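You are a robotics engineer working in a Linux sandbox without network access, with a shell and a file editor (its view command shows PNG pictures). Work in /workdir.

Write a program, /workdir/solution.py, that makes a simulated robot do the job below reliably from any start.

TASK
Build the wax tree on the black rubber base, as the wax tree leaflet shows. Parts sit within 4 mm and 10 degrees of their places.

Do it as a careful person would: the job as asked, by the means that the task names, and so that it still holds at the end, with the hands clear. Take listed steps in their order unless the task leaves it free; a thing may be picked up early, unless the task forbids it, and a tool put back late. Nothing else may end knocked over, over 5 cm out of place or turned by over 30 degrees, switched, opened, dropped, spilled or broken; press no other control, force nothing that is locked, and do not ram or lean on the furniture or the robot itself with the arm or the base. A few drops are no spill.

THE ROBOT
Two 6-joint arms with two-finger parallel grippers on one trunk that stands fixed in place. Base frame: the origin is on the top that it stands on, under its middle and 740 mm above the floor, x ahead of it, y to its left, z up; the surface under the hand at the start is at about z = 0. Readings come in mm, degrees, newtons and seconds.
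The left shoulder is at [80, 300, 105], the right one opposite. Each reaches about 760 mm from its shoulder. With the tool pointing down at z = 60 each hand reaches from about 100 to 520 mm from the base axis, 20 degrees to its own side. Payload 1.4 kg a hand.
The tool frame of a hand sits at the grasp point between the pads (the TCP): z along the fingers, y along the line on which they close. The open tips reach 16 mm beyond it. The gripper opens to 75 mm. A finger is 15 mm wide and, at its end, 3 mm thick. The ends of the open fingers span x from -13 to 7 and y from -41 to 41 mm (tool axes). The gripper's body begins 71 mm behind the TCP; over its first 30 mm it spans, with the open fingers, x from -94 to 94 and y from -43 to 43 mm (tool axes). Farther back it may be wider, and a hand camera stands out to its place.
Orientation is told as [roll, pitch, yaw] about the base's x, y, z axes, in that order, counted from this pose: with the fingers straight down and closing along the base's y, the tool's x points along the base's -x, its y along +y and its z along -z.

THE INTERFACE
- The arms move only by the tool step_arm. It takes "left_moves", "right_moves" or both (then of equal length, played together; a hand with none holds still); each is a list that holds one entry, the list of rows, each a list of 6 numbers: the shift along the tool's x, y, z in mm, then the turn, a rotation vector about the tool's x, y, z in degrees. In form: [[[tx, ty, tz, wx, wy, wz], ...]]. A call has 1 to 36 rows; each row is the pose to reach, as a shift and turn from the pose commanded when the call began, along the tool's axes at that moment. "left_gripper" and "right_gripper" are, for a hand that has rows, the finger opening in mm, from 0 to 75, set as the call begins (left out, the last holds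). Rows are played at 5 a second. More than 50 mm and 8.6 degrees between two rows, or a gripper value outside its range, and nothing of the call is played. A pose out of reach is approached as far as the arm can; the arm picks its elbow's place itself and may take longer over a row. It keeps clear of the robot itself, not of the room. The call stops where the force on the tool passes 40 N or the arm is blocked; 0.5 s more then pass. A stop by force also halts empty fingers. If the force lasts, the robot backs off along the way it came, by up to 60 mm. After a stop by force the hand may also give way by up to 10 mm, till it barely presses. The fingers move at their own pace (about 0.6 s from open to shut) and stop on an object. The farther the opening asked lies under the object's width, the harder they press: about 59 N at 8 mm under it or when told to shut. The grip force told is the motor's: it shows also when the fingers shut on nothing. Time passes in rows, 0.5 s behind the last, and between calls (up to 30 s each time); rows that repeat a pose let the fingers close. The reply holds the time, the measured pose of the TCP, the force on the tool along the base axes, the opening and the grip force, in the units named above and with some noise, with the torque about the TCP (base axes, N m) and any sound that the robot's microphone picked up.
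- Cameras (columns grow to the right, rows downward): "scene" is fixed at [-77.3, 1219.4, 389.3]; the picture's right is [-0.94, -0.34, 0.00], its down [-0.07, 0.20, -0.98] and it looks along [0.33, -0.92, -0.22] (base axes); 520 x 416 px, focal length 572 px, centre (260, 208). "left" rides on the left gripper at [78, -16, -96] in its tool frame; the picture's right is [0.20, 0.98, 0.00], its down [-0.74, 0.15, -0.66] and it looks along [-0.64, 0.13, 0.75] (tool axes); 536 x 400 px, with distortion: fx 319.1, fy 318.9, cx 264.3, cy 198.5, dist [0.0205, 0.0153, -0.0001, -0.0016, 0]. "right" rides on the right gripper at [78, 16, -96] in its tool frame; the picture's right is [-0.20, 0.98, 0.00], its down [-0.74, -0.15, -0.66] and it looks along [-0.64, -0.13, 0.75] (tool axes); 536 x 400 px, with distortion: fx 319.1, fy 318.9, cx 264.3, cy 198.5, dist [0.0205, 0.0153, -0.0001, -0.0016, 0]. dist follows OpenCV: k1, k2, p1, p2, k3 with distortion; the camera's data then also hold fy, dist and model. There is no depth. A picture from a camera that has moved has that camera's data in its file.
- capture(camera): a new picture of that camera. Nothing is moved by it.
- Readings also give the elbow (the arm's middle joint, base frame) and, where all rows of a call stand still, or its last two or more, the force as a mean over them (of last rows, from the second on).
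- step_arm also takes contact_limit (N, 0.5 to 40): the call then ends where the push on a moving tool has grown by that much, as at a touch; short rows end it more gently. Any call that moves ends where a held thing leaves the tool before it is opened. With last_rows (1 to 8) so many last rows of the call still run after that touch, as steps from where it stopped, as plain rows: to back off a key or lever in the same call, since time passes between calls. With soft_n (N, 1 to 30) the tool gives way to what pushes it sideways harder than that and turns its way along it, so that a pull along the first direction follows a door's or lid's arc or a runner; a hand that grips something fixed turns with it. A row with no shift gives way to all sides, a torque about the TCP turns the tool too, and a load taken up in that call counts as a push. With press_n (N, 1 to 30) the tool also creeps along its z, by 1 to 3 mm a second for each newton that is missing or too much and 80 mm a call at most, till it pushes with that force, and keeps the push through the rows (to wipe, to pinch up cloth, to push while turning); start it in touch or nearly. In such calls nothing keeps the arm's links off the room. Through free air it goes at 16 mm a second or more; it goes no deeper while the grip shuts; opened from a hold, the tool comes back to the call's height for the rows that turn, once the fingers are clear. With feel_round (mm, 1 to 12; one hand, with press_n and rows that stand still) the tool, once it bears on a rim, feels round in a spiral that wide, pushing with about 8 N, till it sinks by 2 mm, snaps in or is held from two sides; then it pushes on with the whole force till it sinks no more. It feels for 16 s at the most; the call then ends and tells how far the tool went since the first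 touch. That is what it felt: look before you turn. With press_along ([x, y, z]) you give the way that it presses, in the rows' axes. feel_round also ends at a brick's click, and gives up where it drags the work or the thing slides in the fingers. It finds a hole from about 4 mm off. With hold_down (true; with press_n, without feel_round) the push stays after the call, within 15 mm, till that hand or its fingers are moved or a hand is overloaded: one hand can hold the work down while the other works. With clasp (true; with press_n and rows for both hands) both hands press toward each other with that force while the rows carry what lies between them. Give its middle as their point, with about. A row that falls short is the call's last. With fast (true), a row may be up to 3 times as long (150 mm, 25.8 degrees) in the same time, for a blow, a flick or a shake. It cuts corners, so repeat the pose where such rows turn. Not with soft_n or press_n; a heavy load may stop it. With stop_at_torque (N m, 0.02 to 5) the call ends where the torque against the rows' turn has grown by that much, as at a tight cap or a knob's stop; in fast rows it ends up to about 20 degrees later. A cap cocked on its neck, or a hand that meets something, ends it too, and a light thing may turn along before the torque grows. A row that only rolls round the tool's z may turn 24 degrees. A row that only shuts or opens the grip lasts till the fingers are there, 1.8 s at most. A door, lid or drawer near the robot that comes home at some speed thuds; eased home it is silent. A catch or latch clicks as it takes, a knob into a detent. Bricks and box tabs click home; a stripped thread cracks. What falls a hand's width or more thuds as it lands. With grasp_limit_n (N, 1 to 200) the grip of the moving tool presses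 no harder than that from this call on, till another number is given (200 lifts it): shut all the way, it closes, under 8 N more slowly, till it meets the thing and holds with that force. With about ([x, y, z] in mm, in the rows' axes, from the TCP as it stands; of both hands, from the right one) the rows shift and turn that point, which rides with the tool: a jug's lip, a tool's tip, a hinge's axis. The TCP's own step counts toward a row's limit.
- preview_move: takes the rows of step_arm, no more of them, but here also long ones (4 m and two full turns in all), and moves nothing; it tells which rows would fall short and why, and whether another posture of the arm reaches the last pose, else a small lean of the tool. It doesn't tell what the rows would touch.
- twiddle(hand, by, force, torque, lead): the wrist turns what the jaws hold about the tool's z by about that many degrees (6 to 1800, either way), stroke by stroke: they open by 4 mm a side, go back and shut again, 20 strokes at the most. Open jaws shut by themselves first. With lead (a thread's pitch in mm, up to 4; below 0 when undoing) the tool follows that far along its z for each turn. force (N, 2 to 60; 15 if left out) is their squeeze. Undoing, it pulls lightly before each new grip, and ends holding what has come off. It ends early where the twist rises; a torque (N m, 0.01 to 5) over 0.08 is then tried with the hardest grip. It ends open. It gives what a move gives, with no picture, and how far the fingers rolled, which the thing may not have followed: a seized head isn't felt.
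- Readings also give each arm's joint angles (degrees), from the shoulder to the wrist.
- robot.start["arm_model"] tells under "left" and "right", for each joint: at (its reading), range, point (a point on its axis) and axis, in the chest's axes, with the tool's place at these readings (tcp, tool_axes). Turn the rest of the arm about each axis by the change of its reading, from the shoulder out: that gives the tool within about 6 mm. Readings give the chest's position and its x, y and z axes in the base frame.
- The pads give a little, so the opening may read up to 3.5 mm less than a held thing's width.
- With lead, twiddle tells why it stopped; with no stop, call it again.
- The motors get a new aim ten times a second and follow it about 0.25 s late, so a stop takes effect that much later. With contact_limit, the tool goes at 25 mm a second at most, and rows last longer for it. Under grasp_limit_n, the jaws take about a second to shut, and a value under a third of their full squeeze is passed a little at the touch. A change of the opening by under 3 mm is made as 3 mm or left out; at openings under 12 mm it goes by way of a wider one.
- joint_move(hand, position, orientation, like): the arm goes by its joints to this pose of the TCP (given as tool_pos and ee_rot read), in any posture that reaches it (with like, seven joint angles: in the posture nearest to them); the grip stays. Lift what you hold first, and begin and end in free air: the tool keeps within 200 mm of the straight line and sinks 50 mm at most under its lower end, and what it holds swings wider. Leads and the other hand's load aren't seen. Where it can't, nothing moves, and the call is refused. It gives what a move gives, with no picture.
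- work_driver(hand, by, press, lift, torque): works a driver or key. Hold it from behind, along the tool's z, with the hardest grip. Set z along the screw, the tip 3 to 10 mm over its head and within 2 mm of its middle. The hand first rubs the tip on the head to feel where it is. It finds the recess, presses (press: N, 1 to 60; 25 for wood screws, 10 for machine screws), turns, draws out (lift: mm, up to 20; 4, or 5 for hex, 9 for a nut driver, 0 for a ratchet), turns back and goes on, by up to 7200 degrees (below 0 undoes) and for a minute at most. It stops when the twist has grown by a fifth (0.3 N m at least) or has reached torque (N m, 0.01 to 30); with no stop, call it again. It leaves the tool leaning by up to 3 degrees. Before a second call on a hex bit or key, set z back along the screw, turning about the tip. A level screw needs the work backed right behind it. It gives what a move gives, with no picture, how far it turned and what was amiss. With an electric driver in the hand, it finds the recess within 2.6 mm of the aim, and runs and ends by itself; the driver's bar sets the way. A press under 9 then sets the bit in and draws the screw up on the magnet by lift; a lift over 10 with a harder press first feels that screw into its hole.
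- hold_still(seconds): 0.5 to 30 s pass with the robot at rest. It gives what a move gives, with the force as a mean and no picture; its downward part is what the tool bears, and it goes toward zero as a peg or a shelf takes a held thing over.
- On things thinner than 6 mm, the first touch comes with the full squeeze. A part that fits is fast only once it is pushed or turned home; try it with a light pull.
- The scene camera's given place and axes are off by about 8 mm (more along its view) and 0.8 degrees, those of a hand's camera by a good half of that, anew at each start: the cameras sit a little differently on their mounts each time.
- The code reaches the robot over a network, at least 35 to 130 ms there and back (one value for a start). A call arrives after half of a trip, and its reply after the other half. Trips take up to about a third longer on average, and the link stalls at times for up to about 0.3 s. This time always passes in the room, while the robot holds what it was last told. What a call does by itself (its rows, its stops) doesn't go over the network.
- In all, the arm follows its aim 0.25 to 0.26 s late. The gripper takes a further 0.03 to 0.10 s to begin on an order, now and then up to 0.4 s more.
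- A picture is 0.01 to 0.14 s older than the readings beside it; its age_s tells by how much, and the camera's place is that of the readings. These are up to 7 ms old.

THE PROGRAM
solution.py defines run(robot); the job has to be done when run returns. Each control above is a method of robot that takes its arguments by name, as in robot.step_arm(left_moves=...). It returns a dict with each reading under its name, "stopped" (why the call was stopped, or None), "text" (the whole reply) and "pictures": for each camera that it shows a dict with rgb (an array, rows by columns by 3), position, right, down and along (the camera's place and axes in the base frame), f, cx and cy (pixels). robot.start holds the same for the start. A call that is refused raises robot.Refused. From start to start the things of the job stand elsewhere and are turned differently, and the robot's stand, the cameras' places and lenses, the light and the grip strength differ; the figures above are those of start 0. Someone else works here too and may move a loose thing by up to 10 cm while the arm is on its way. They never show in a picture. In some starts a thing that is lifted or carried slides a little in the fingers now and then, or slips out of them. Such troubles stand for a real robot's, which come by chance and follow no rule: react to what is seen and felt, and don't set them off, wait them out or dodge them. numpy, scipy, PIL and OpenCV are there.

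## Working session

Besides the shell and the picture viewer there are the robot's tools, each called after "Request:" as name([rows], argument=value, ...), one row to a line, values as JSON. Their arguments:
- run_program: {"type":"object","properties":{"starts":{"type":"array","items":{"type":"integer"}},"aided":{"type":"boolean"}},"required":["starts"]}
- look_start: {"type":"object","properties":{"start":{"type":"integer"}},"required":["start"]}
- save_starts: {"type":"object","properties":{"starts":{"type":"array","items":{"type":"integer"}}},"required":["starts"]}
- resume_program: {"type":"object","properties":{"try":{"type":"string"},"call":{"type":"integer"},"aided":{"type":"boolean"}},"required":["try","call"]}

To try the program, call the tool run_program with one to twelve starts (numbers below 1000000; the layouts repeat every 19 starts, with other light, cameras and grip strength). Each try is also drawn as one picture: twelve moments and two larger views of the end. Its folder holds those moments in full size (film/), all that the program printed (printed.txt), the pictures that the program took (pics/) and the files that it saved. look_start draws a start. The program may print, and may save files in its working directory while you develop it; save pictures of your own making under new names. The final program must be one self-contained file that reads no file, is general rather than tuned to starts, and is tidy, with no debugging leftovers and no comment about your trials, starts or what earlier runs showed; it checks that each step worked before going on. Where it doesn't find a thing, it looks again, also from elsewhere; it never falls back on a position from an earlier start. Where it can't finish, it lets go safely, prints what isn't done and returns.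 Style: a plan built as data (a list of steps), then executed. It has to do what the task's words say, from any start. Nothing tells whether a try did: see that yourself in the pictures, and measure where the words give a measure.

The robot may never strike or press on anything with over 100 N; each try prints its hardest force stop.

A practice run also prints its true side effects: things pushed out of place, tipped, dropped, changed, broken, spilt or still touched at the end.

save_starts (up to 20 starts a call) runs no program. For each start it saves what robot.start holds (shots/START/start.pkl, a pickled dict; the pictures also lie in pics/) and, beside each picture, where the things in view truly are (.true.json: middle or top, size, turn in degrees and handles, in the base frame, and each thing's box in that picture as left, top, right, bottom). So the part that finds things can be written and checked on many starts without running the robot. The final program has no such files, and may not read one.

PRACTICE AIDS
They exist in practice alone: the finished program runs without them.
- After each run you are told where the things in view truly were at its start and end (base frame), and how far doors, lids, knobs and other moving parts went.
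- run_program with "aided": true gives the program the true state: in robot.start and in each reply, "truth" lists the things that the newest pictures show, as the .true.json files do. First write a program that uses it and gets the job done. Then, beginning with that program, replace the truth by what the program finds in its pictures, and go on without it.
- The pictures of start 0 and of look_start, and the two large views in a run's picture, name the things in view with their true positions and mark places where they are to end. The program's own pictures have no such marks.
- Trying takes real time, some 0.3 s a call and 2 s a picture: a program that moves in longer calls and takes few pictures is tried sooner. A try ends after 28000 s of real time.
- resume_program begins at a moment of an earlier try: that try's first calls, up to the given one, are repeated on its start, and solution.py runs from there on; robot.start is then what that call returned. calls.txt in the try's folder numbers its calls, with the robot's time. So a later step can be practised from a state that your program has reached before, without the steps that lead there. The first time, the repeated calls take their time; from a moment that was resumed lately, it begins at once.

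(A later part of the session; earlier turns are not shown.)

```bash
cd /workdir && sed -n 1,620p dev/wax.py
```

```text
"""Builds the wax tree on the rubber base.

The arms are soft and their readings are off by degrees, so all is done by eye: the outlines of the parts are fitted in
the hand cameras' pictures, one Kalman filter holds the parts' poses and the arms' errors, and a hand is nudged until the
part that it holds is seen to be in place. Lengths are in mm, angles in degrees.
"""
import itertools
from collections import Counter, namedtuple
from contextlib import suppress

import cv2
import numpy as np
from scipy.linalg import block_diag
from scipy.sparse.csgraph import dijkstra
from scipy.spatial import ConvexHull
from scipy.spatial.distance import cdist
from scipy.spatial.transform import Rotation


class Trouble(Exception):
    """A step did not work out."""


class Astray(Trouble):
    """A hand did not quite get to its goal."""


# ---------------------------------------------------------------- geometry

X, Y, Z = np.eye(3)
RAD = np.pi / 180
norm, inv = np.linalg.norm, np.linalg.inv


def unit(v):
    return v / np.maximum(norm(v, axis=-1, keepdims=True), 1e-9)


def wrap(angle, period=360):
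    return (angle + period / 2) % period - period / 2


def heading(v):
    return np.arctan2(v[..., 1], v[..., 0]) / RAD


def shift(v):
    """The pose for a shift, or a stack of poses for many."""
    T = np.zeros(np.shape(v)[:-1] + (4, 4)) + np.eye(4)
    T[..., :3, 3] = v
    return T


def turn(v):
    """The pose for a rotation vector, or a stack of poses for many."""
    v = np.asarray(v, float) * RAD
    T = np.zeros(v.shape[:-1] + (4, 4))
    T[..., :3, :3], T[..., 3, 3] = cv2.Rodrigues(v)[0] if v.ndim == 1 else Rotation.from_rotvec(v).as_matrix(), 1
    return T


def tipped(tilt, roll):
    return turn(tilt * X) @ turn(roll * Z)


def motion(six):
    """The pose for a shift and a rotation vector."""
    T = turn(six[3:])
    T[:3, 3] = six[:3]
    return T


def six_of(T):
    return np.concatenate([T[..., :3, 3], Rotation.from_matrix(T[..., :3, :3]).as_rotvec() / RAD], axis=-1)


def carry(T, points):
    """Points moved by a pose, or by each pose of a stack."""
    if T.ndim == 2:
        return points @ T[:3, :3].T + T[:3, 3]
    return points @ T[:, :3, :3].transpose(0, 2, 1) + T[:, None, :3, 3]


def adjoint(T):
    """Takes a small motion told in the frame T into the frame that T is told in."""
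    R, (x, y, z) = T[:3, :3], T[:3, 3]
    A = np.zeros((6, 6))
    A[:3, :3] = A[3:, 3:] = R
    A[:3, 3:] = np.array([[0, -z, y], [z, 0, -x], [-y, x, 0]]) @ R * RAD
    return A


def lean(T):
    """Angle between a pose's z and the z of its frame."""
    return np.arccos(np.clip(T[..., 2, 2], -1, 1)) / RAD


def heel(T):
    """Angle by which a pose's y rises above the level."""
    return np.arcsin(np.clip(T[2, 1], -1, 1)) / RAD


def slanted(T):
    return bool(lean(T) > 5)


def fallen(T):
    return bool(lean(T) > 30)


def variance(sigmas):
    return np.diag(np.square(sigmas, dtype=float))


def shift_variance(way):
    return np.pad(np.outer(way, way), (0, 3))


def level_variance(T, sigmas):
    """The covariance in the axes of T for deviations that are told along the table's axes."""
    back = block_diag(T[:3, :3].T, T[:3, :3].T)
    return back @ variance(sigmas) @ back.T


def grid(*axes):
    return np.array(list(itertools.product(*axes)), float)


# ---------------------------------------------------------------- solids

class Shape:
    """A solid made of convex pieces, each given by its corners."""

    def __init__(self, pieces):
        self.points = np.vstack(pieces)
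        bounds = np.cumsum([0] + [len(piece) for piece in pieces])
        self.pieces = [slice(a, b) for a, b in zip(bounds, bounds[1:])]
        planes, ends, sides = [], [], []
        for piece in self.pieces:
            hull = ConvexHull(self.points[piece])
            normals = hull.equations[:, :3]
            face, other = np.repeat(np.arange(len(normals)), 3), hull.neighbors.ravel()
            crease = (face < other) & ((normals[face] * normals[other]).sum(1) < 1 - 1e-7)
            ends.append(hull.simplices[:, [[1, 2], [0, 2], [0, 1]]].reshape(-1, 2)[crease] + piece.start)
            sides.append(np.stack([normals[face[crease]], normals[other[crease]]], 1))
            planes.append(np.unique(hull.equations.round(5), axis=0))
        self.ends, self.sides = np.vstack(ends), np.vstack(sides)
        self.planes = np.vstack(planes).astype(np.float32)
        self.first_planes = np.cumsum([0] + [len(p) for p in planes[:-1]])
        self.middle = (self.points.min(0) + self.points.max(0)) / 2
        self.radius = norm(self.points - self.middle, axis=1).max()

    def hit(self, eye, rays):
        """How far each ray goes from the eye till it meets the solid."""
        reach = np.full(len(rays), np.inf)
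        to = self.middle - eye
        near = to @ to - (rays @ to) ** 2 < self.radius ** 2
        if near.any():
            rate = self.planes[:, :3] @ rays[near].T.astype(np.float32)
            rate[rate == 0] = 1e-9
            t = -(self.planes @ np.r_[eye, 1]).astype(np.float32)[:, None] / rate
            enter = np.maximum.reduceat(np.where(rate < 0, t, 0), self.first_planes)
            leave = np.minimum.reduceat(np.where(rate > 0, t, np.inf), self.first_planes)
            reach[near] = np.where(enter < leave, enter, np.inf).min(0)
        return reach

    def outline(self, eye, step, grazing):
        """Points on the pieces' outlines, `step` radians apart as the eye sees them, and their outward normals.
        A flat top is left out if it is seen at less than the grazing angle."""
        a, b = self.points[self.ends[:, 0]], self.points[self.ends[:, 1]]
        facing = (self.sides * unit(eye - a)[:, None]).sum(2)
        on = (facing.prod(1) < 0) & ~((self.sides[..., 2] > 0.9999) & (facing > 0) & (facing < grazing)).any(1)
        a, b = a[on], b[on]
        across = np.cross(unit(a - eye), unit(b - eye))
        outward = unit(across) * np.sign((across * self.sides[on].sum(1)).sum(1))[:, None]
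        length = norm(across, axis=1)
        total = np.cumsum(length)
        at = np.arange(step / 2, length.sum() - 1e-9, step)
        i = np.searchsorted(total, at)
        share = ((total[i] - at) / length[i])[:, None]
        return a[i] * share + b[i] * (1 - share), outward[i]

    def wire(self, step):
        """Points along all edges, no farther apart than a step."""
        points = [np.linspace(a, b, 2 + int(norm(a - b) / step)) for a, b in self.points[self.ends]]
        return np.unique(np.vstack(points).round(3), axis=0)

    def distance(self, points):
        """A lower bound of each point's distance from the solid."""
        beyond = self.planes[:, :3] @ points.T.astype(np.float32) + self.planes[:, 3:]
        return np.min([piece.max(0) for piece in np.split(beyond, self.first_planes[1:])], axis=0)


def lathe(profile, sides=20):
    angles = np.arange(sides) * 2 * np.pi / sides
    widen = 1 + (np.pi / sides) ** 2 / 6
    return np.array([[widen * r * np.cos(a), widen * r * np.sin(a), z] for r, z in profile for a in angles])


def slab(polygon, half):
    return np.array([[x, y, z] for x, z in polygon for y in (-half, half)])


def bevelled(outer, inner, half, bevel):
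    return np.vstack([slab(outer, half - bevel), slab(inner, half)])


def arc(radius, height, angles):
    return np.c_[radius * np.sin(np.radians(angles)), height - radius * np.cos(np.radians(angles))]


def band(outer, inner, half, bevel):
    inset = unit(outer - inner) * bevel
    pairs = [slice(i, i + 2) for i in range(len(outer) - 1)]
    return [bevelled(np.r_[outer[p], inner[p]], np.r_[(outer - inset)[p], (inner + inset)[p]], half, bevel) for p in pairs]


# ---------------------------------------------------------------- the kit
# A part's frame has its origin at the part's lower end and its z upward along the tree; flat parts lie in its x-z plane.

Kind = namedtuple('Kind', 'colour shape balls period foot lying grips depth')
Grip = namedtuple('Grip', 'height width headings cost')
Kind.__doc__ = """balls: spheres that wrap it; period: the turn after which it looks the same (0: round); foot: its height
where it is kept; lying: its tilts and rolls when it has fallen over; depth: how far it slides into or onto its seat."""

SPOKES = [turn(72 * k * Z) for k in range(5)]
CUP_CIRCLE = 31
ALL_ROUND = ()
ON_FACE, ON_EDGE, ON_HEAD = (90, 0), (81, 90), (180, 0)
SHEET = shift(44.5 * Z) @ turn(-60 * Y)  # the leaflet is told by the black disc in its lower right corner
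SHEET_CORNERS = carry(SHEET, np.array([(-51, -85, 0), (251, -85, 0), (251, 335, 0), (-51, 335, 0)]))
LEAFLET = Shape([np.r_[SHEET_CORNERS, grid([168], (-85, 335), [0])]])


def peg(top):
    return lathe([(5, top - 12), (5, top - 1.5), (3.7, top)])


def stem(top):
    return lathe([(1.5, 0), (2.05, 0.7), (2.05, top)], 12)


def wheel_pieces():
    cup = lathe([(5, 0), (5, 12.4)], 16) + CUP_CIRCLE * Y
    spoke = carry(turn(-90 * X), lathe([(2.75, 7), (2.75, 28)], 12)) + 3 * Z
    return [lathe([(9.5, 0), (9.5, 46)], 28), peg(57)] + [carry(T, piece) for T in SPOKES for piece in (cup, spoke)]


def ring_pieces():
    angles = np.linspace(0, 360, 21)
    head = bevelled(grid((-5.56, 5.56), (34.94, 37.56)), grid((-5.15, 5.15), (35.35, 37.15)), 4.18, 0.41)
    return [stem(15.8), head] + band(arc(11.05, 25.84, angles), arc(8.73, 25.84, angles), 3.02, 0.69)


def crescent_pieces():
    span = np.linspace(-1, 1, 13)
    return [stem(15.7)] + band(arc(11.51, 26.2, 110.9 * span), arc(7.49, 27.56, 102.5 * span), 2.91, 0.31)


def drop_pieces():
    side = [(6.79, 18.4), (8.6, 24.52), (7.15, 27.83)]
    polygon = np.array([(0, 14.17), (0, 37.74)] + side + [(-x, z) for x, z in side])
    return [stem(16.2), bevelled(polygon, polygon - 0.5 * unit(polygon - [0, 24]), 2.93, 0.5)]


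def star_pieces():
    rays = [slab(np.r_[arc(16.6, 30.1, [a]), arc(7.5, 30.1, [a - 36, a + 36, a + 180])], 2.9) for a in range(180, 540, 72)]
    return [lathe([(9.5, 0), (9.5, 15.2)], 28), lathe([(4, 14), (4, 30)], 12)] + rays


def mirrored(balls):
    return np.array([(side * x, 0, z, radius) for x, z, radius in balls for side in ((-1, 1) if x else (0,))], float)


def pattern(colour, pieces, balls, face_height, widest_height, width):
    grips = [Grip(face_height, 6, (0, 180), 0), Grip(widest_height, width, (90, 270), 25)]
    return Kind(colour, Shape(pieces), mirrored(balls + [(0, 3, 3), (0, 10, 4)]), 180, 5, [ON_FACE, ON_EDGE], grips, 9)


KINDS = {
    'base': Kind('black', Shape([lathe([(55.2, 0), (55.2, 18)], 64), lathe([(14, 17), (9, 26)])]),
                 np.array([(0, 0, 15, 12)] + [(x, y, 7, 13) for x, y in arc(45, 0, range(0, 360, 24))]), 0, 0, [], [], 0),
    'leaflet': Kind('black', Shape([carry(SHEET, lathe([(34.5, 0), (34.5, 0.1)], 48))]),
                    np.c_[np.vstack(np.linspace(SHEET_CORNERS[:3], SHEET_CORNERS[1:], 9)), [8] * 27], 360, 0, [], [], 0),
    'button': Kind('red', Shape([lathe([(3.8, 0), (4.95, 1.4), (4.95, 19)]), lathe([(9.5, 18), (9.5, 30)], 28), peg(41)]),
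                   mirrored([(0, 6, 6.5), (0, 24, 11), (0, 36, 6)]), 0, 0, [(90, 0)],
                   [Grip(25, 19, ALL_ROUND, 0), Grip(32, 19, ALL_ROUND, 8)], 18),
    'wheel': Kind('red', Shape(wheel_pieces()),
                  np.array([(0, 0, z, 10.5) for z in (9, 19, 29, 40)] + [(0, 0, 52, 6)]
                           + [(*carry(T, CUP_CIRCLE * Y + 6 * Z), 7.5) for T in SPOKES]), 72, 0, [(120, 0)],
                  [Grip(34, 19, ALL_ROUND, 0), Grip(44, 19, ALL_ROUND, 5)], 11),
    'star': Kind('pink', Shape(star_pieces()), mirrored([(0, 8, 11), (6, 22, 7), (9, 33, 7), (0, 41, 6)]), 180, 0,
                 [(90, 0), (97, 35), (97, -35)],
                 [Grip(29, 7, (0, 180), 0), Grip(9, 19, (-22, 22, 158, 202), 8), Grip(33, 30, (90, 270), 20)], 11),
    'ring': pattern('blue', ring_pieces(), [(5.5, 21, 6), (5.5, 32, 6)], 28, 25.8, 22),
    'crescent': pattern('green', crescent_pieces(), [(8, 26, 5), (4, 19, 5)], 21.5, 26, 23),
    'drop': pattern('yellow', drop_pieces(), [(4, 23, 5.5), (0, 32, 5.5)], 25, 24.5, 17),
}
BOARD = Shape([grid((-15, 15), (-15, 15), (0, 15.5))])  # the bit of its board round a pattern's stem


# ---------------------------------------------------------------- the arms' build
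# Joints, from the foot out: swing, shoulder, elbow, wrist pitch, wrist side, roll.

FEET = {'left': (60, 300, 0), 'right': (60, -300, 0)}
LOWEST, HIGHEST = np.array([-145, -85, 25, -88, -88, -118]), np.array([145, 115, 173, 88, 88, 118])
STIFFNESS = np.array([80, 80, 80, 10, 10, 10]) * RAD  # N m for a degree
SWING, SHOULDER = np.eye(6)[:2]
FINGERS_DOWN = np.diag([-1.0, 1, -1, 1])
PINCH = np.array([-1, 0, 9])  # the point between the pads that holds a part


def finger(side):
    """A finger with its pad at y = 0, from sections of (front z, back x, back z, inner and outer y at front and back)."""
    sections = [(14.79, -5.99, 14.79, -0.36, 2.92, -0.36, 3.07), (-11.83, -30.14, -11.83, 0.91, 7.63, 0.91, 7.36),
                (-52.33, -82.61, -69.66, 2.84, 24.46, 3.67, 32.03), (-55, -80, -60, 2.97, 25.4, 3.2, 12)]
    corners = [[(6.4, a, z), (6.4, b, z), (x, c, back), (x, d, back)] for z, x, back, a, b, c, d in sections]
    return Shape([np.array(a + b) * [1, side, 1] for a, b in zip(corners, corners[1:])])


FINGERS = {side: finger(side) for side in (-1, 1)}
PALM = Shape([slab([(9, -58), (-94, -69), (-94, -100), (9, -100)], 56)])
HAND = Shape([PALM.points, grid((60, 104), (-30, 30), (-84, -122)), grid((-120, 0), (-40, 40), (-100, -200))])
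SELF_BALLS = np.array([(x, side * y, z, r) for side in (-1, 1)  # the robot keeps these off the axes of its own links
                       for x, y, z, r in [(84, 14, -115, 53), (-14, 45, -77, 62), (-4, 44, -6, 46)]])


def forward(joints):
    """The tool's pose in the frame of the foot, and the places of shoulder, elbow and the two wrist joints."""
    swing, shoulder, elbow, pitch, side, roll = np.moveaxis(np.radians(joints), -1, 0)[..., None]
    out, across = np.cos(swing) * X + np.sin(swing) * Y, np.cos(swing) * Y - np.sin(swing) * X

    def way(angle):
        return np.sin(angle) * out + np.cos(angle) * Z

    wrist, level = way(shoulder + elbow + pitch), way(shoulder + elbow + pitch + np.pi / 2)
    links = [105.05 * Z + 20 * out, 264 * way(shoulder), 252.24 * way(shoulder + elbow - 13.76 * RAD), 74 * wrist]
    knots = np.cumsum(np.stack(links, -2), -2)
    z, sideways = np.cos(side) * wrist + np.sin(side) * across, np.cos(side) * across - np.sin(side) * wrist
    x, y = np.cos(roll) * level + np.sin(roll) * sideways, np.cos(roll) * sideways - np.sin(roll) * level
    T = np.zeros(x.shape[:-1] + (4, 4))
    T[..., :3, :] = np.stack([x, y, z, knots[..., 3, :] + 44 * x + 166.3 * z], -1)
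    T[..., 3, 3] = 1
    return T, knots


def inverse(T):
    """The joints for tool poses in the frame of the foot; for a pose too far away the elbow is outside its range."""
    x, z = T[..., :3, 0], T[..., :3, 2]
    centre = T[..., :3, 3] - 44 * x - 166.3 * z - 105.05 * Z
    out = unit(centre * [1, 1, 0])
    across = np.cross(Z, out)
    slope = np.arctan2((z * out).sum(-1), z[..., 2]) % (2 * np.pi)
    level = np.cos(slope)[..., None] * out - np.sin(slope)[..., None] * Z
    roll = np.arctan2((x * np.cross(z, level)).sum(-1), (x * level).sum(-1))
    far, high = (centre * out).sum(-1) - 74 * np.sin(slope) - 20, centre[..., 2] - 74 * np.cos(slope)
    cosine = (far ** 2 + high ** 2 - 264 ** 2 - 252.24 ** 2) / (2 * 264 * 252.24)
    bend = np.arccos(np.clip(cosine, -1, 1))
    shoulder = np.arctan2(far, high) - np.arctan2(252.24 * np.sin(bend), 264 + 252.24 * cosine)
    elbow = bend + 13.76 * RAD
    side = np.arcsin(np.clip((z * across).sum(-1), -1, 1))
    return np.stack([heading(out) * RAD, shoulder, elbow, slope - shoulder - elbow, side, roll], -1) / RAD


def leeway(joints):
    """About how many degrees are left till a joint's range ends or the hand meets its own arm."""
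    T, knots = forward(joints)
    balls = np.einsum('...ij,kj->...ki', T[..., :3, :3], SELF_BALLS[:, :3]) + T[..., None, :3, 3] - knots[..., :1, :]
    left = np.minimum(joints - LOWEST, HIGHEST - joints).min(-1)
    for link, girth in (knots[..., 1:2, :] - knots[..., :1, :], 0), (-knots[..., :1, :], 11):
        along = np.clip((balls * link).sum(-1) / (link * link).sum(-1), 0, 1)[..., None]
        left = np.minimum(left, (norm(balls - along * link, axis=-1) - SELF_BALLS[:, 3] - girth).min(-1) / 3)
    return left


def jacobian(joints):
    """The tool's motion in its own axes for a degree of each joint."""
    T = forward(joints + 0.01 * np.eye(7, 6, -1))[0]
    return six_of(inv(T[0]) @ T[1:]).T / 0.01


def weight_torque(joints):
    T, knots = forward(joints + 0.01 * np.eye(7, 6, -1))
    energy = 9.81e-3 * (knots[..., 2] @ [0.7, 1.2, 0.725, 0.625] + 0.75 * T[:, 2] @ [-40, 0, -95, 1])
    return (energy[1:] - energy[0]) / (0.01 * RAD)


def friction(joints):
    """By how many degrees each joint trails its aim, as it turns backward and as it turns forward."""
    load = weight_torque(joints) / STIFFNESS
    return np.array([0.45, 0.48, 0.5, 0.78, 0.66, 0.78]) + 0.15 * np.abs(load) + np.outer([-0.025, 0.025], load)


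def raised(joints, height):
    """The joints that have the pads higher up; the hand tips as far as it must to get there."""
    pinch = forward(joints)[0] @ shift(PINCH)
    across = carry(turn(joints[0] * Z), Y) @ pinch[:3, :3]
    tips = np.arange(-30, 31, 2)
    options = inverse(shift(height * Z) @ pinch @ turn(np.outer(tips, across)) @ shift(-PINCH))
    return options[np.argmax(np.minimum(leeway(options), 3) - np.abs(tips) / 100)]


def grasp_pose(height, yaw, tilt):
    """The tool's pose when it pinches an upright axis at a height; a positive tilt lowers the camera."""
    return shift(height * Z) @ turn(np.multiply.outer(yaw, Z)) @ turn(np.multiply.outer(tilt, -Y)) @ FINGERS_DOWN @ shift(-PINCH)


# ---------------------------------------------------------------- what is believed

class Belief:
    """An extended Kalman filter; each frame owns some rows of its covariance."""

    def __init__(self):
        self.frames = []
        self.spread = np.zeros((0, 0))

    def add(self, frame, spread):
        frame.rows = len(self.spread) + np.arange(len(spread))
        self.frames.append(frame)
        self.spread = block_diag(self.spread, spread)

    def remove(self, frame):
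        self.frames.remove(frame)
        self.spread = np.delete(np.delete(self.spread, frame.rows, 0), frame.rows, 1)
        for other in self.frames:
            if other.rows[0] > frame.rows[0]:
                other.rows = other.rows - len(frame.rows)

    def measure(self, sensitivity, surprise, noise):
        shared = sensitivity @ self.spread
        gain = np.linalg.solve(shared @ sensitivity.T + noise, shared).T
        self.spread -= gain @ shared
        self.spread = (self.spread + self.spread.T) / 2
        step = gain @ surprise
        for frame in self.frames:
            frame.correct(step[frame.rows])


class Frame:
    """An uncertain pose that rides on another frame, or on the table if it has no parent."""

    def __init__(self, belief, parent, pose, spread):
        self.belief, self.parent, self.pose = belief, parent, pose
        self.effect = np.eye(6)
        belief.add(self, spread)

    def correct(self, step):
        self.pose = self.pose @ motion(step)

    def place(self):
        return self.parent.place() @ self.pose if self.parent else self.pose

    def sensitivity(self):
        """How this frame moves, in its own axes, with each unknown of the filter."""
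        if self.parent:
            rates = adjoint(inv(self.pose)) @ self.parent.sensitivity()
        else:
            rates = np.zeros((6, len(self.belief.spread)))
        rates[:, self.rows] += self.effect
        return rates

    def seen_from(self, other):
        """This frame's pose in another one, and that pose's sensitivity."""
        if other is None:
            return self.place(), self.sensitivity()
        pose = inv(other.place()) @ self.place()
        return pose, self.sensitivity() - adjoint(inv(pose)) @ other.sensitivity()

    def loosen(self, spread):
        self.belief.spread[np.ix_(self.rows, self.rows)] += spread

    def attach(self, parent):
        self.pose, rates = self.seen_from(parent)
        self.parent = parent
        spread = self.belief.spread
        spread[self.rows] = rates @ spread
        spread[:, self.rows] = spread @ rates.T


class Tool(Frame):
    """The tool's true pose. A joint is off by a fixed angle, by its give and its play under load, and by chance."""

    CHANCE = np.array([0.12, 0.07, 0.07, 0.09, 0.09, 0.1])

    def __init__(self, belief, foot):
        sigmas = np.r_[2, 1, 1, 2.5, 2.5, 4, [0.02] * 3, [0.05] * 3, [0.1] * 6, self.CHANCE]
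        super().__init__(belief, foot, np.eye(4), variance(sigmas))
        self.errors = np.outer([0, -0.05, -0.08, 0], np.ones(6))
        self.joints, self.causes = np.zeros(6), np.ones((4, 6))

    def offset(self):
        return (self.errors * self.causes).sum(0)

    def correct(self, step):
        self.errors += step.reshape(4, 6)
        self.pose = forward(self.joints + self.offset())[0]

    def doubt(self):
        self.loosen(variance(np.r_[[0.03] * 6, [0] * 12, self.CHANCE]))

    def follow(self, joints, aim):
        """Takes the joints' readings after a move."""
        load = weight_torque(joints) / STIFFNESS + aim - joints
        self.joints, self.causes[1], self.causes[2] = joints, load, np.tanh(load / 0.3)
        self.errors[3] = 0
        chance, spread = self.rows[18:], self.belief.spread
        spread[chance] = 0
        spread[:, chance] = 0
        self.loosen(variance(np.r_[[0.015] * 6, [0] * 12, self.CHANCE]))
        self.pose = forward(joints + self.offset())[0]
        self.effect = np.tile(jacobian(joints + self.offset()), 4) * self.causes.ravel()


class Thing(Frame):
    """A part of the kit. It lies loose, rides on a tool, or sits on another thing."""

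    APART = np.cos(13 * RAD)

    def __init__(self, belief, name, pose, spread):
        super().__init__(belief, None, pose, spread)
        self.name = name
        self.sights, self.misses = [], []  # directions, well apart, in which it was seen, and has been missed since
        self.tries = []  # the tool's poses on it in which a hand has set out to take it

    @property
    def kind(self):
        return KINDS[self.name]

    @property
    def checked(self):
        return len(self.sights) > 1

    @property
    def proven(self):
        return self.parent is not None or self.checked

    def note(self, directions, eye):
        way = unit(self.middle() - eye)
        if all(way @ before < self.APART for before in directions):
            directions.append(way)

    def stack(self):
        """This thing and those that it sits on."""
        return [self] + (self.parent.stack() if isinstance(self.parent, Thing) else [])

    def come_to_rest(self):
        """Notes that a part of the trunk, left alone, stands straight on the axis of what bears it."""
        straight, which = shift(self.pose[2, 3] * Z) @ turn(heading(self.pose[:3, 0]) * Z), [0, 1, 3, 4]
        self.belief.measure(np.eye(len(self.belief.spread))[self.rows[which]], six_of(inv(self.pose) @ straight)[which],
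                            variance([0.5, 0.5, 0.7, 0.7]))

    def middle(self):
        return carry(self.place(), self.kind.shape.middle)

    def balls(self):
        return np.c_[carry(self.place(), self.kind.balls[:, :3]), self.kind.balls[:, 3]]


# ---------------------------------------------------------------- pictures

COLOURS = {  # the hues at which a likeness sets in, is full, wanes and ends; the saturations at which it sets in and is full
    'red': ((338, 348, 369, 380), (0.15, 0.5)), 'pink': ((285, 315, 345, 356), (0.07, 0.3)),
    'yellow': ((33, 43, 62, 80), (0.15, 0.55)), 'green': ((60, 95, 155, 185), (0.07, 0.33)),
    'blue': ((180, 205, 245, 300), (0.12, 0.4))}

Solid = namedtuple('Solid', 'colour shape pose')
Fit = namedtuple('Fit', 'pose information pull share count merged wooden')
Fit.__doc__ = """Of a count of outline points, a share lies on edges; another share has merged into something else that is green,
and at a third there is wood instead."""


class Lens:
    def __init__(self, data):
        self.focal = np.array([data['f'], data.get('fy', data['f'])])
        self.centre = np.array([data['cx'], data['cy']]) - 0.4
        self.distortion = np.array(data.get('dist', np.zeros(5)), float)
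        self.size = np.array(data['rgb'].shape[1::-1])

    def pixels(self, points):
        x, y = np.moveaxis(points[..., :2] / np.maximum(points[..., 2:], 1), -1, 0)
        k1, k2, p1, p2, k3 = self.distortion
        r = np.minimum(x * x + y * y, 1.5)
        swell = 1 + r * (k1 + r * (k2 + r * k3)) + np.clip(2 * p1 * y + 2 * p2 * x, -0.02, 0.02)
        return np.stack([x * swell + p2 * r, y * swell + p1 * r], -1) * self.focal + self.centre

    def ray(self, pixel):
        ray = Z.copy()
        for _ in range(4):
            ray[:2] += (pixel - self.pixels(ray)) / self.focal
        return ray

    def shows(self, pixels, margin):
        return ((pixels > margin) & (pixels < self.size - 1 - margin)).all(-1)

    def paint(self, solids):
        canvas = np.zeros(self.size[::-1], np.uint8)
        for _, shape, pose in solids:
            points = carry(pose, shape.points)
            corners = (8 * self.pixels(points)).astype(np.int32)
            for piece in shape.pieces:
                if points[piece, 2].min() > 15:
                    cv2.fillConvexPoly(canvas, cv2.convexHull(corners[piece]), 1, shift=3)
        return canvas


def grown(mask, pixels):
    return cv2.dilate(mask, cv2.getStructuringElement(cv2.MORPH_ELLIPSE, (2 * pixels + 1,) * 2))


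def sample(image, pixels):
    return cv2.remap(image, pixels.astype(np.float32), None, cv2.INTER_LINEAR, borderMode=cv2.BORDER_REPLICATE)


class Picture(Lens):
    """A picture in which solids, posed in the camera's frame, are fitted by their outlines."""

    FEWEST = 7  # points of an outline

    def __init__(self, data):
        super().__init__(data)
```

```bash
cd /workdir && sed -n 620,1130p dev/wax.py
```

```text
        super().__init__(data)
        tints = unit(data['rgb'][::8, ::8].reshape(-1, 3) + 1.0) * 3 ** 0.5
        greys = tints[np.argsort(np.ptp(tints, axis=1))[:len(tints) * 3 // 4]]
        self.rgb = (data['rgb'] / np.median(greys, axis=0)).astype(np.float32)
        hue, saturation, value = cv2.split(cv2.cvtColor(cv2.GaussianBlur(self.rgb, (0, 0), 0.7), cv2.COLOR_RGB2HSV))
        chroma = saturation * value
        self.grey = chroma < 0.22 * value
        self.wood = np.float32(~self.grey & (np.abs(hue - 27) < 12))
        self.likeness = {'black': -4 * np.log(value + 10)}
        self.masks = {'black': np.float32((value < 0.42 * np.percentile(value[::4, ::4], 70)) & (chroma < 16))}
        for colour, (hues, (pale, full)) in COLOURS.items():
            by_hue = np.interp(range(361), hues, (0, 1, 1, 0), period=360).astype(np.float32)[hue.astype(int)]
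            self.likeness[colour] = by_hue * np.clip((chroma / (value + 8) - pale) / (full - pale), 0, 1)
            self.masks[colour] = np.float32(self.likeness[colour] > 0.55)

    def contour(self, solid, others):
        """The points of a solid's outline, in its own frame, that stand out clearly, and their normals."""
        colour, shape, pose = solid
        grazing = 0.4 * (colour == 'blue')  # from low down, the top of a ring looks grey
        points, normals = shape.outline(inv(pose)[:3, 3], (2 + shape.radius / 50) / self.focal[0], grazing)
        seen = carry(pose, points)
        keep = np.flatnonzero((seen[:, 2] > 25) & self.shows(self.pixels(seen), 5))
        for other in [solid] + others:
            sight, outward = unit(seen[keep]), normals[keep] @ pose[:3, :3].T / self.focal[0]
            rays = unit(np.vstack([sight + pixels * outward for pixels in (0.3, 2.5, -2)]))
            eye = inv(other.pose)
            reach = other.shape.hit(eye[:3, 3], rays @ eye[:3, :3].T).reshape(3, -1)
            hidden = (reach < norm(seen[keep], axis=1)).any(0) & (other is not solid)
            blends = np.isfinite(reach[:2]).any(0) & (other.colour == colour)
            keep = keep[~hidden & ~blends]
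        return points[keep], normals[keep]

    def project(self, pose, points, normals):
        """Pixels and normals of outline points, and how far each moves along its normal as the solid moves."""
        seen = carry(pose, points)
        pixels = self.pixels(seen)
        outward = unit(self.pixels(seen + 0.1 * normals @ pose[:3, :3].T) - pixels)
        scaled = outward * self.focal
        slope = np.c_[scaled, -(scaled * seen[:, :2]).sum(1) / seen[:, 2]] / seen[:, 2:] @ pose[:3, :3]
        return pixels, outward, np.c_[slope, np.cross(points, slope) * RAD]

    def edges(self, colour, pixels, outward, reach):
        """How far along each normal the colour ends, and whether it does so within reach."""
        def profile(image, start, steps):
            return sample(image, pixels[:, None] + outward[:, None] * (start[:, None] + steps)[..., None])

        steps = np.arange(-reach - 2, reach + 2.1, 0.5)
        middles, start = steps[2:-2], np.zeros(len(pixels))
        if colour == 'black':
            inside = -np.sqrt(profile(self.rgb, start, steps).mean(2)) / 5
        else:
            inside = profile(self.likeness[colour], start, steps)
        drop = inside[:, :-4] - inside[:, 4:]
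        offset, found = middles[(drop * (2 * reach + 1 - np.abs(middles))).argmax(1)], drop.max(1) > 0.18
        steps = np.arange(-2.5, 2.6, 0.5)
        for _ in range(2):
            colours = profile(self.rgb, offset, steps)
            colours *= (colours / (colours.mean((1, 2), keepdims=True) + 1)) ** 0.4 / 1.4  # blur favours the bright side
            if colour == 'yellow':  # in shade it differs from wood and red wax by little but its hue
                hue = unit(np.cross(colours[:, 0].mean(0), np.ones(3)))
                colours += 2 * colours @ np.outer(hue, hue)
            if colour != 'black':
                colours -= 0.8 * colours.mean(2, keepdims=True)
            contrast = colours[:, 0] - colours[:, -1]
            fall = np.maximum(((colours[:, :-2] - colours[:, 2:]) * unit(contrast)[:, None]).sum(2), 0) ** 3 + 1e-6
            offset = offset + fall @ steps[1:-1] / fall.sum(1)
        return offset + (0.15 if colour == 'black' else 0.07), found & (norm(contrast, axis=1) > 12)

    def search(self, solid, points, normals, spread):
        """The pose, among those that the covariance allows, at which the outline best encloses the colour."""
        pixels, outward, rates = self.project(solid.pose, points, normals)
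        drift = np.stack([self.pixels(carry(solid.pose @ motion(step), points)) - pixels for step in np.eye(6)])
        few = slice(None, None, 1 + len(points) // 90)
        root = np.linalg.cholesky(spread)
        doubt = norm(rates @ root, axis=1).mean()
        draws = np.random.default_rng(0).normal(size=(1500, 6))
        draws[0] = 0
        best = np.zeros(6)
        for scale, count in (1.3, 1500), (0.5, 600), (0.2, 300), (0.1, 200):
            blur = np.clip(doubt * scale / 6, 0.8, 5)
            mask = cv2.GaussianBlur(self.likeness[solid.colour], (0, 0), blur)
            tried = best + scale * draws[:count]
            moved = pixels[few] + np.tensordot(tried @ root.T, drift[:, few], 1)
            step = (1 + blur) * outward[few]
            score = np.clip(sample(mask, moved - step) - sample(mask, moved + step), -0.5, 1).mean(1)
            best = tried[np.argmax(score - 0.004 * (tried ** 2).sum(1))]
        return solid.pose @ motion(root @ best)

    def fit(self, solid, spread, others, search=False):
        """Fits a solid whose pose is known up to a covariance. Gives None if too little of it is in view."""
        spread = spread + 1e-6 * np.eye(6)
        prior, pose = inv(spread), solid.pose
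        points, normals = self.contour(solid, others)
        if search and len(points) >= self.FEWEST:
            pose = self.search(solid, points, normals, spread)
        traced = solid.pose
        for reach in (5, 4, 3, 2, 2) if search else (4, 3, 2):
            if np.abs(six_of(inv(traced) @ pose)).max() > 2:
                traced = pose
                points, normals = self.contour(solid._replace(pose=pose), others)
            if len(points) < self.FEWEST:
                return None
            pixels, outward, rates = self.project(pose, points, normals)
            offset, found = self.edges(solid.colour, pixels, outward, reach)
            weight = found / (1 + (offset / (0.12 * reach ** 2)) ** 2) / 0.5 ** 2
            rates, gone = np.c_[rates, np.ones(len(rates))], six_of(inv(solid.pose) @ pose)
            table = (rates.T * weight) @ np.c_[rates, offset + rates[:, :6] @ gone]
            table = table[:6] - np.outer(table[:6, 6], table[6]) / (table[6, 6] + 0.15 ** -2)  # edges share a bias
            information, pull = table[:, :6], table[:, 7]
            step = np.linalg.solve(information + prior, pull)
            pose = solid.pose @ motion(step)
        hits = found & (np.abs(offset - rates[:, :6] @ (step - gone)) < 1)
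        shaded = (sample(self.rgb, (pixels - 2 * outward)[None])[0].max(1) < 40) & (solid.colour != 'black')
        sides = np.stack([pixels - outward, pixels + 3 * outward])
        green = (sample(self.masks['green'], sides) > 0.5).all(0) & (solid.colour == 'green')
        wood = sample(self.wood, (pixels - outward)[None])[0] > 0.5
        share = hits.mean() / (1 - min(np.mean(shaded & ~hits), 0.2))
        return Fit(pose, information, pull, share, len(points), np.mean(green & ~hits), np.mean(wood & ~hits))

    def match(self, solid, evidence, box):
        """Slides a solid's silhouette over a box of the picture. Gives the best score, up to 1, and that shift."""
        silhouette = self.paint([solid])
        x, y, width, height = cv2.boundingRect(silhouette)
        left, top, box_width, box_height, area = box
        if not 0.35 * area < cv2.countNonZero(silhouette) < 2.5 * area:
            return 0, np.zeros(2)
        inside = np.pad(silhouette[y:y + height, x:x + width], 4)
        rim = grown(inside, 4) - grown(inside, 1)
        kernel = (inside / inside.sum() - rim / rim.sum()).astype(np.float32)
        size = np.maximum([box_width, box_height], [width, height]) + np.abs([box_width - width, box_height - height]) + 16
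        corner = np.array([left + box_width // 2, top + box_height // 2]) - size // 2
        window = cv2.warpAffine(evidence, np.c_[np.eye(2), -corner], tuple(size.tolist()))
        _, score, _, at = cv2.minMaxLoc(cv2.matchTemplate(window, kernel, cv2.TM_CCORR))
        return score, corner + at + 4 - (x, y)


# ---------------------------------------------------------------- moving an arm

class Arm:
    KICK = np.array([2, 1.45, 1.4, 1.35, 1.5, 1.35])  # a jerk of one row stirs a joint at this many times its friction
    YIELD = np.array([0.45, 0.65, 0.65, 0.45, 0.4, 0.4])  # and the joint follows this share of the rest
    FINEST = np.array([0.08, 0.2, 0.2, 0.06, 0.06, 0.06])  # give or take this much

    def __init__(self, robot, side, belief):
        self.robot, self.side, self.stand = robot, side, shift(FEET[side])
        data = robot.start['pictures'][side]
        eye = shift(data['position'])
        eye[:3, :3] = Rotation.from_matrix(np.c_[data['right'], data['down'], data['along']]).as_matrix()
        self.foot = Frame(belief, None, self.stand, variance([2, 2, 3, 0.7, 0.9, 0.01]))
        self.tool = Tool(belief, self.foot)
        self.camera = Frame(belief, self.tool, inv(self.told(robot.start)) @ eye, variance([3, 3, 5, 0.4, 0.4, 0.4]))
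        self.lens = Lens(data)
        self.kicks, self.drags, self.strays = np.array([self.KICK, self.KICK]), np.ones((2, 6)), np.zeros(6)
        self.mate, self.held, self.deliveries, self.finger_fits, self.trail = None, None, 0, 0, []
        self.aim = inverse(inv(self.stand) @ self.told(robot.start))
        self.read(robot.start)

    def told(self, reply):
        pose = shift(reply[f'{self.side}_tool_pos'])
        pose[:3, :3] = Rotation.from_euler('xyz', reply[f'{self.side}_ee_rot'], degrees=True).as_matrix()
        return pose @ FINGERS_DOWN

    def read(self, reply):
        """Takes the joints from their own readings and from the tool's, which together are finer than either."""
        self.angles, self.opening = list(reply[f'{self.side}_joint angles']), reply[f'{self.side}_opening']
        self.force = np.array(reply[f'{self.side}_contact_force'])
        mirror = 1 if self.side == 'right' else -1
        rough = (np.delete(self.angles, 2) - [0, 0, 0, 0, 90, 0]) * [mirror, 1, 1, 1, -mirror, mirror]
        weights = np.repeat([0.3, 0.75], 3)
        miss = six_of(inv(self.stand @ forward(rough)[0]) @ self.told(reply)) * weights
        rates = jacobian(rough) * weights[:, None]
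        self.joints = rough + np.linalg.solve(rates.T @ rates + np.eye(6), rates.T @ miss)
        self.tool.follow(self.joints, self.aim)

    def solve(self, poses):
        """The readings at which the tool truly has these poses."""
        return inverse(inv(self.foot.place()) @ poses) - self.tool.offset()

    def poses(self, joints):
        return self.foot.place() @ forward(joints + self.tool.offset())[0]

    def rates(self, point):
        """How a point of the tool moves and turns, along the table's axes, for a degree of each joint."""
        frame = self.tool.place() @ shift(point)
        return adjoint(shift(-frame[:3, 3]) @ self.tool.place()) @ jacobian(self.joints + self.tool.offset())

    def solids(self):
        tool = self.tool.place()
        fingers = [Solid('black', shape, tool @ shift(side * self.opening / 2 * Y)) for side, shape in FINGERS.items()]
        return fingers + [Solid('black', PALM, tool)]

    def settle(self):
        """Sets the aim to where the arm is, so that rows count from a known pose."""
        pose = self.stand @ forward(self.joints)[0]
        angles = Rotation.from_matrix((pose @ FINGERS_DOWN)[:3, :3]).as_euler('xyz', degrees=True)
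        with suppress(self.robot.Refused):
            reply = self.robot.joint_move(hand=self.side, position=pose[:3, 3].tolist(), orientation=angles.tolist(),
                                          like=self.angles)
            self.aim = self.joints
            self.read(reply)

    def play(self, rows, opening=None, **options):
        """Plays rows of joint angles, with more rows between those that lie too far apart."""
        rows = np.vstack([self.aim, *rows])
        poses = forward(rows)[0]
        steps = six_of(inv(poses[:-1]) @ poses[1:])
        parts = 1 + np.maximum(norm(steps[:, :3], axis=1) / 47, norm(steps[:, 3:], axis=1) / 8.2).astype(int)
        rows = np.vstack([np.linspace(a, b, n + 1)[1:] for a, b, n in zip(rows, rows[1:], parts)])
        if opening is not None:
            options[f'{self.side}_gripper'] = float(min(opening, 75))
        for chunk in np.array_split(rows, -(-len(rows) // 36)):
            moves = six_of(inv(forward(self.aim)[0]) @ forward(chunk)[0])
            reply = self.robot.step_arm(**{f'{self.side}_moves': [moves.tolist()]}, **options)
            self.aim = chunk[-1]
            self.read(reply)
            if reply['stopped'] or 'out of reach' in reply['text']:
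                for arm in (self, self.mate) if reply['stopped'] else [self]:  # a stop ends the commands of both arms
                    arm.aim = arm.joints
                    arm.settle()
                raise Trouble(reply['stopped'] or f'the {self.side} arm does not reach its goal')

    def grip(self, opening, **options):
        self.play([self.aim] * 2, opening, **options)

    def lead(self, joints, way):
        """How far the aim has to be ahead of joints that are to move in a way."""
        back, forth = friction(joints) * self.drags
        return np.where(way > 0, forth, -back) * (way != 0)

    def course(self, goal, pace, straight):
        """The rows that lead to a posture, on the shortest way for the joints or for the tool."""
        way = goal - self.joints
        poses = forward(np.linspace(self.joints, goal, 9))[0]
        steps = 8 * six_of(inv(poses[:-1]) @ poses[1:])
        count = 2 + int(max(norm(steps[:, :3], axis=1).max() / 26, norm(steps[:, 3:], axis=1).max() / 5) / pace)
        halfway = inverse(poses[0] @ motion(six_of(inv(poses[0]) @ poses[-1]) / 2))
        bow = 4 * (halfway - self.joints - way / 2) * straight
        shares = (1 - np.cos(np.linspace(0, np.pi, count + 1)[1:, None])) / 2
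        slopes = way + (1 - 2 * shares) * bow
        return self.joints + shares * (way + (1 - shares) * bow) + self.lead(goal, slopes * (np.abs(slopes) > 0.3))

    def glide(self, goal, opening=None, pace=1.0, straight=False, **options):
        """Goes to a posture, and learns from where the joints stop how much they drag."""
        rows = self.course(goal, pace, straight)
        self.play([rows, rows[-1], goal], opening, **options)
        self.strays[:] = 0
        short, lead = goal - self.joints, rows[-1] - goal
        if norm(jacobian(goal) @ short / np.repeat([25, 4], 3)) > 1:
            self.settle()
            raise Trouble(f'the {self.side} arm fell short')
        lesson = np.clip(short * lead / (lead ** 2 + 0.01), -0.4, 0.4)
        self.drags = np.clip(self.drags + 0.2 * lesson * [lead < 0, lead > 0], 0.5, 2)

    def lift(self, height):
        self.glide(raised(self.joints, height), pace=0.4, straight=True)

    def press(self, goal, point, force):
        """Goes to a posture nearby and bears down at a point of the tool. Then it lets up and stays where it is."""
        lead = -force * self.rates(point)[2] / (1000 * RAD * STIFFNESS)
        rows = self.course(goal, 0.15, False)
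        self.play([rows, rows[-1] + lead / 2] + [rows[-1] + lead] * 2)
        self.play([self.joints])

    def sink(self, point, depth):
        """Lowers a point of the tool by the shoulder alone, on a known arc, while friction locks the other joints."""
        self.nudge(-SHOULDER * depth / self.rates(point)[2, 1])

    def nudge(self, change):
        """Turns joints by a little. Small turns are made as jerks, whose size is learnt from how far the joints follow."""
        start, sign, size = self.joints, np.sign(change), np.abs(change)
        jerked, which = size < 0.6, ((sign > 0).astype(int), np.arange(6))
        lag, lead = friction(start)[which], self.lead(start, change * ~jerked)
        first = np.where(jerked, sign * (self.kicks[which] * lag + size / self.YIELD), lead + 0.7 * change)
        self.play([start + row for row in [first] + [lead + change] * (0 if jerked.all() else 3) + [change]])
        followed = (self.joints - start) * sign
        lesson = np.clip(0.4 * (size - followed) / self.YIELD, -0.3, 0.3) / lag + 0.08 * (followed < 0.04)
        self.kicks[which] = np.clip(self.kicks[which] + lesson * jerked * (size > 0), 0.6, 2.8)
        self.strays += 0.5 * (np.abs(followed - size) - self.strays) * jerked * (size > 0)

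    def strictness(self, point, tolerance):
        """Like `rates`, in tolerances; a shift sideways counts as it will be when the shoulder has made up the height."""
        rates = self.rates(point)
        slant = rates[:, 1] / rates[2, 1] * [1, 1, 0, 1, 1, 1]
        return (rates - np.outer(slant, rates[2])) / np.array(tolerance)[:, None]

    def mend(self, goal, rates):
        """Nudges the arm toward a posture by those few joints that promise the most, and rather not by those that have
        strayed lately. Tells whether any nudge promised a gain."""
        error = rates @ (goal - self.joints)
        chosen = grid(*[(0, 1)] * 6)
        changes = chosen * (np.linalg.pinv(rates * chosen[:, None]) @ error)
        scatter = chosen * np.clip(0.06 + 0.35 * np.abs(changes), self.FINEST, 0.25) * norm(rates, axis=0)
        left = ((error - changes @ rates.T) ** 2).sum(1)
        costs = left + left ** 2 / 8 + (scatter ** 2).sum(1)
        gainful, wary = costs < costs[0], chosen @ (np.maximum(self.strays - 0.2, 0) * norm(rates, axis=0)) ** 2
        if not gainful.any():
            return False
        change = changes[gainful][(costs + wary)[gainful].argmin()]
        if leeway(self.joints + change) < 0:
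            raise Trouble(f'the {self.side} arm does not reach that far')
        self.nudge(change / max(1, np.abs(change).max() / 4))
        return True


# ---------------------------------------------------------------- seeing

class Ground:
    """A map of where the table has been seen to be bare. Elsewhere there may be boards, blocks and bars."""

    CELL, CLUTTER = 4, 18
    XS, YS = np.arange(0, 680, CELL), np.arange(-520, 760, CELL)
    POINTS = grid(XS, YS, [0])

    def __init__(self):
        self.bare, self.margins = np.zeros(len(self.POINTS)), np.full(len(self.POINTS), -np.inf)
        self.end = FEET['left'][1] + 70  # how far to the left it is known to bear things; the wall beyond looks just like it

    def note(self, picture, camera, hidden):
        seen = carry(inv(camera), self.POINTS)
        pixels, far = picture.pixels(seen), norm(seen, axis=1)
        shown = picture.shows(pixels, 1) & (seen[:, 2] > 1) & (far < min(2.5 * camera[2, 3], 450))
        column, row = pixels[shown].round().astype(int).T
        grey = picture.grey[row, column]
        # A low view misses the bare spots behind things.
        trust = 0.5 * (1 - hidden[row, column]) * np.where(grey, 1, (camera[2, 3] / far[shown]) ** 3)
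        self.bare[shown] += trust * (grey - self.bare[shown])
        bare = np.uint8(self.bare > 0.3).reshape(len(self.XS), -1)
        outside, inside = (cv2.distanceTransform(mask, cv2.DIST_L2, 5).ravel() for mask in (bare, 1 - bare))
        self.margins = self.CELL * (outside - inside)

    def margin(self, points):
        """How far the table is bare round each point."""
        cells = ((points - self.POINTS[0]) / self.CELL).round().astype(int)
        return self.margins[np.ravel_multi_index((cells[..., 0], cells[..., 1]), (len(self.XS), len(self.YS)), 'clip')]

    def height(self, points, berths):
        """How high each point has to be to give the clutter a berth."""
        return np.interp(self.margin(points) - berths, (-8, 12), (1, 0)) * (self.CLUTTER + berths / 3)


class World:
    """The arms and the things that their cameras have found."""

    BOARD_TOP = 14
    LONE = 0.03  # where more of its outline has merged, a crescent may be just the end of a green bar
    SHOVE = [4, 4, 0.05, 0.1, 0.1, 6]  # how a thing may move on the table,
    WOBBLE = [0.3, 0.3, 0.6, 3, 3, 4]  # in its seat,
    SLIDE = [3, 0.5, 3, 3, 9, 3]  # and in the fingers, along the tool's axes

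    def __init__(self, robot):
        self.robot, self.belief, self.ground, self.things = robot, Belief(), Ground(), []
        left, right = self.arms = [Arm(robot, side, self.belief) for side in FEET]
        left.mate, right.mate = right, left
        self.losses = []  # where things have gone missing
        self.bearings = []  # directions in which the right camera has seen things that the left one found

    def oriented(self, arm):
        """Whether an arm knows its place well enough not to take a pattern for its neighbour."""
        return arm is self.arms[0] or len(self.bearings) > 2

    def loose(self, name):
        """The things of a name that lie on their own and were seen there from two places."""
        return [thing for thing in self.things if thing.name == name and not thing.parent and thing.proven]

    def borne(self, thing):
        return [other for other in self.things if thing in other.stack()[1:]]

    def load(self, arm):
        return [thing for thing in self.things if arm.held in thing.stack()]

    @staticmethod
    def slide(thing, sigmas):
        """The covariance for a held thing that shifts and turns between the pads, along the tool's axes."""
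        effect = adjoint(inv(thing.pose) @ shift(PINCH))
        return effect @ variance(sigmas) @ effect.T

    def jolt(self, thing):
        """The covariance for how a thing may have moved on its own, if it is not where it was."""
        if isinstance(thing.parent, Tool):
            return self.slide(thing, self.SLIDE)
        if thing.parent:
            return variance(self.WOBBLE)
        steady = not thing.kind.foot and not slanted(thing.pose)
        return level_variance(thing.pose, self.SHOVE) + (not steady) * variance(self.WOBBLE)

    def forget(self, thing):
        for each in [each for each in self.things if thing in each.stack()]:
            self.losses += [each.middle()] * each.proven
            self.things.remove(each)
            self.belief.remove(each)

    def solids(self, arm):
        """The solids of the hands, and of each thing that may be in view, in the frame of an arm's camera."""
        back = inv(arm.camera.place())

        def in_view(solid):
            middle = carry(solid.pose, solid.shape.middle)
            return (np.abs(middle[:2]) < middle[2] * arm.lens.centre / arm.lens.focal + 1.3 * solid.shape.radius).all()

        hands = [solid._replace(pose=back @ solid.pose) for each in self.arms for solid in each.solids()]
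        things = {thing: Solid(thing.kind.colour, thing.kind.shape, back @ thing.place()) for thing in self.things}
        return list(filter(in_view, hands)), {thing: solid for thing, solid in things.items() if in_view(solid)}

    def capture(self, arm):
        return Picture(self.robot.capture(camera=arm.side)['pictures'][arm.side])

    def learn(self, rates, fit, floor):
        """The measurement that a fit amounts to, where it is no better than a floor; and how surprising it is."""
        strength, axes = np.linalg.eigh(fit.information)
        axes, strength = axes[:, strength > 1e-3].T, strength[strength > 1e-3]
        sensitivity, surprise = axes @ rates, axes @ fit.pull / strength
        noise = np.diag(1 / strength) + axes @ floor @ axes.T
        oddness = surprise @ np.linalg.solve(sensitivity @ self.belief.spread @ sensitivity.T + noise, surprise)
        return (sensitivity, surprise, noise), oddness

    def find_fingers(self, picture, arm):
        """Finds how a camera sits on its hand from the outline of the fingers."""
        pieces = [shape.points[piece] + side * arm.opening / 2 * Y for side, shape in FINGERS.items() for piece in shape.pieces]
        pose, rates = arm.tool.seen_from(arm.camera)
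        roots = Solid('black', Shape([grid((-90, 5), (-80, 80), (-42, -100))]), pose)
        fit = picture.fit(Solid('black', Shape(pieces), pose), rates @ self.belief.spread @ rates.T, [roots], True)
        if fit and fit.share > 0.72:
            self.belief.measure(*self.learn(rates, fit, variance([0.3] * 3 + [0.25] * 3))[0])
            arm.finger_fits += 1

    def look(self, arm, explore=False, steady=()):
        """Takes a picture and brings the belief up to date; the steady things have just been seen by the other camera.
        Tells for the things that it could judge whether they are there."""
        picture = self.capture(arm)
        if arm.finger_fits < 3 and arm.opening > 70:
            self.find_fingers(picture, arm)
        eye, oriented = arm.camera.place()[:3, 3], self.oriented(arm)
        ranges = {thing: norm(thing.middle() - eye) for thing in self.solids(arm)[1] if oriented or not thing.kind.foot}
        near = sorted((thing for thing in ranges if ranges[thing] < 450), key=ranges.get)[:None if explore else 16]
        near.sort(key=lambda thing: (not thing.proven, len(thing.misses), ranges[thing] / thing.kind.shape.radius ** 0.5))
        verdicts = {}
        for thing in near:
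            movable = list(itertools.takewhile(lambda each: each not in steady and not verdicts.get(each), thing.stack()))
            verdict = self.track(picture, arm, thing, movable, any(verdicts.values()))
            if verdict is not None:
                verdicts[thing] = verdict
                self.judge(thing, verdict, eye)
            if verdict and not oriented:
                thing.note(self.bearings, eye)
        for older, thing in itertools.combinations(list(self.things), 2):
            double = thing.kind.colour == older.kind.colour and not thing.proven and not older.misses
            if double and norm(thing.middle() - older.middle()) < 0.7 * older.kind.shape.radius:
                self.forget(thing)
        if oriented:
            self.ground.note(picture, arm.camera.place(), self.known(picture, arm))
        if oriented and explore:
            self.discover(picture, arm)
            self.follow_base(picture, arm)
        return verdicts

    def known(self, picture, arm, but=None):
        """The pixels that the hands and the known things cover, but for the things of one name."""
        hands, things = self.solids(arm)
        return grown(picture.paint(hands + [solid for thing, solid in things.items() if not thing.misses and thing.name != but]), 2)

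    def judge(self, thing, seen, eye):
        """Notes whether a thing was seen. One that is missed from several sides is gone, unless what bears it has moved."""
        if seen:
            thing.misses.clear()
            thing.note(thing.sights, eye)
        elif not any(below.misses for below in thing.stack()[1:]):
            thing.note(thing.misses, eye)
            if (len(thing.misses) > thing.proven + bool(thing.parent)
                    and not self.borne(thing) and not isinstance(thing.parent, Tool)):
                self.forget(thing)

    def follow_base(self, picture, arm):
        """If the base has turned up elsewhere, moves the tree there."""
        bases = self.loose('base')
        if len(bases) < 2 or not bases[0].misses:
            return
        old, new = bases[0], bases[-1]
        new.pose = shift(new.pose[:3, 3] - old.pose[:3, 3]) @ old.pose
        for thing in sorted(self.borne(old), key=lambda thing: len(thing.stack())):
            thing.sights, thing.misses = [], []
            thing.loosen(self.jolt(thing) if thing.kind.foot else variance([0, 0, 0, 0, 0, 4]))
            if thing.parent is old:
                thing.parent = new
            elif not thing.kind.foot:
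                self.turn_tier(picture, arm, thing)
        self.forget(old)

    def turn_tier(self, picture, arm, wheel):
        """Turns a wheel with its patterns till their colours agree with a picture."""
        tier = [wheel] + [thing for thing in self.things if thing.parent is wheel and thing.kind.foot]

        def agreement(yaw):
            pose = inv(arm.camera.place()) @ wheel.place() @ turn(yaw * Z) @ inv(wheel.place())
            solids = [Solid(thing.kind.colour, thing.kind.shape, pose @ thing.place()) for thing in tier]
            return sum(cv2.mean(picture.likeness[solid.colour], picture.paint([solid]))[0] for solid in solids) - abs(yaw) / 3000

        wheel.pose = wheel.pose @ turn(max(range(-180, 180, 4), key=agreement) * Z)

    def hiding(self, arm, thing):
        """The solids that may hide some of a thing."""
        hands, things = self.solids(arm)
        solids = hands + [solid for other, solid in things.items() if other is not thing]
        place = thing.place()
        if thing.kind.foot and place[2, 3] < self.BOARD_TOP and not fallen(place):
            solids.append(Solid('wood', BOARD, inv(arm.camera.place()) @ shift(place[:3, 3] * [1, 1, 0])))
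        return solids

    def track(self, picture, arm, thing, movable, anchored):
        """Fits a thing that may have moved with some of its stack. Gives whether it is there, or None if the picture
        cannot tell. Unless the picture is anchored by other things, the arm may be off as well."""
        kind = thing.kind
```

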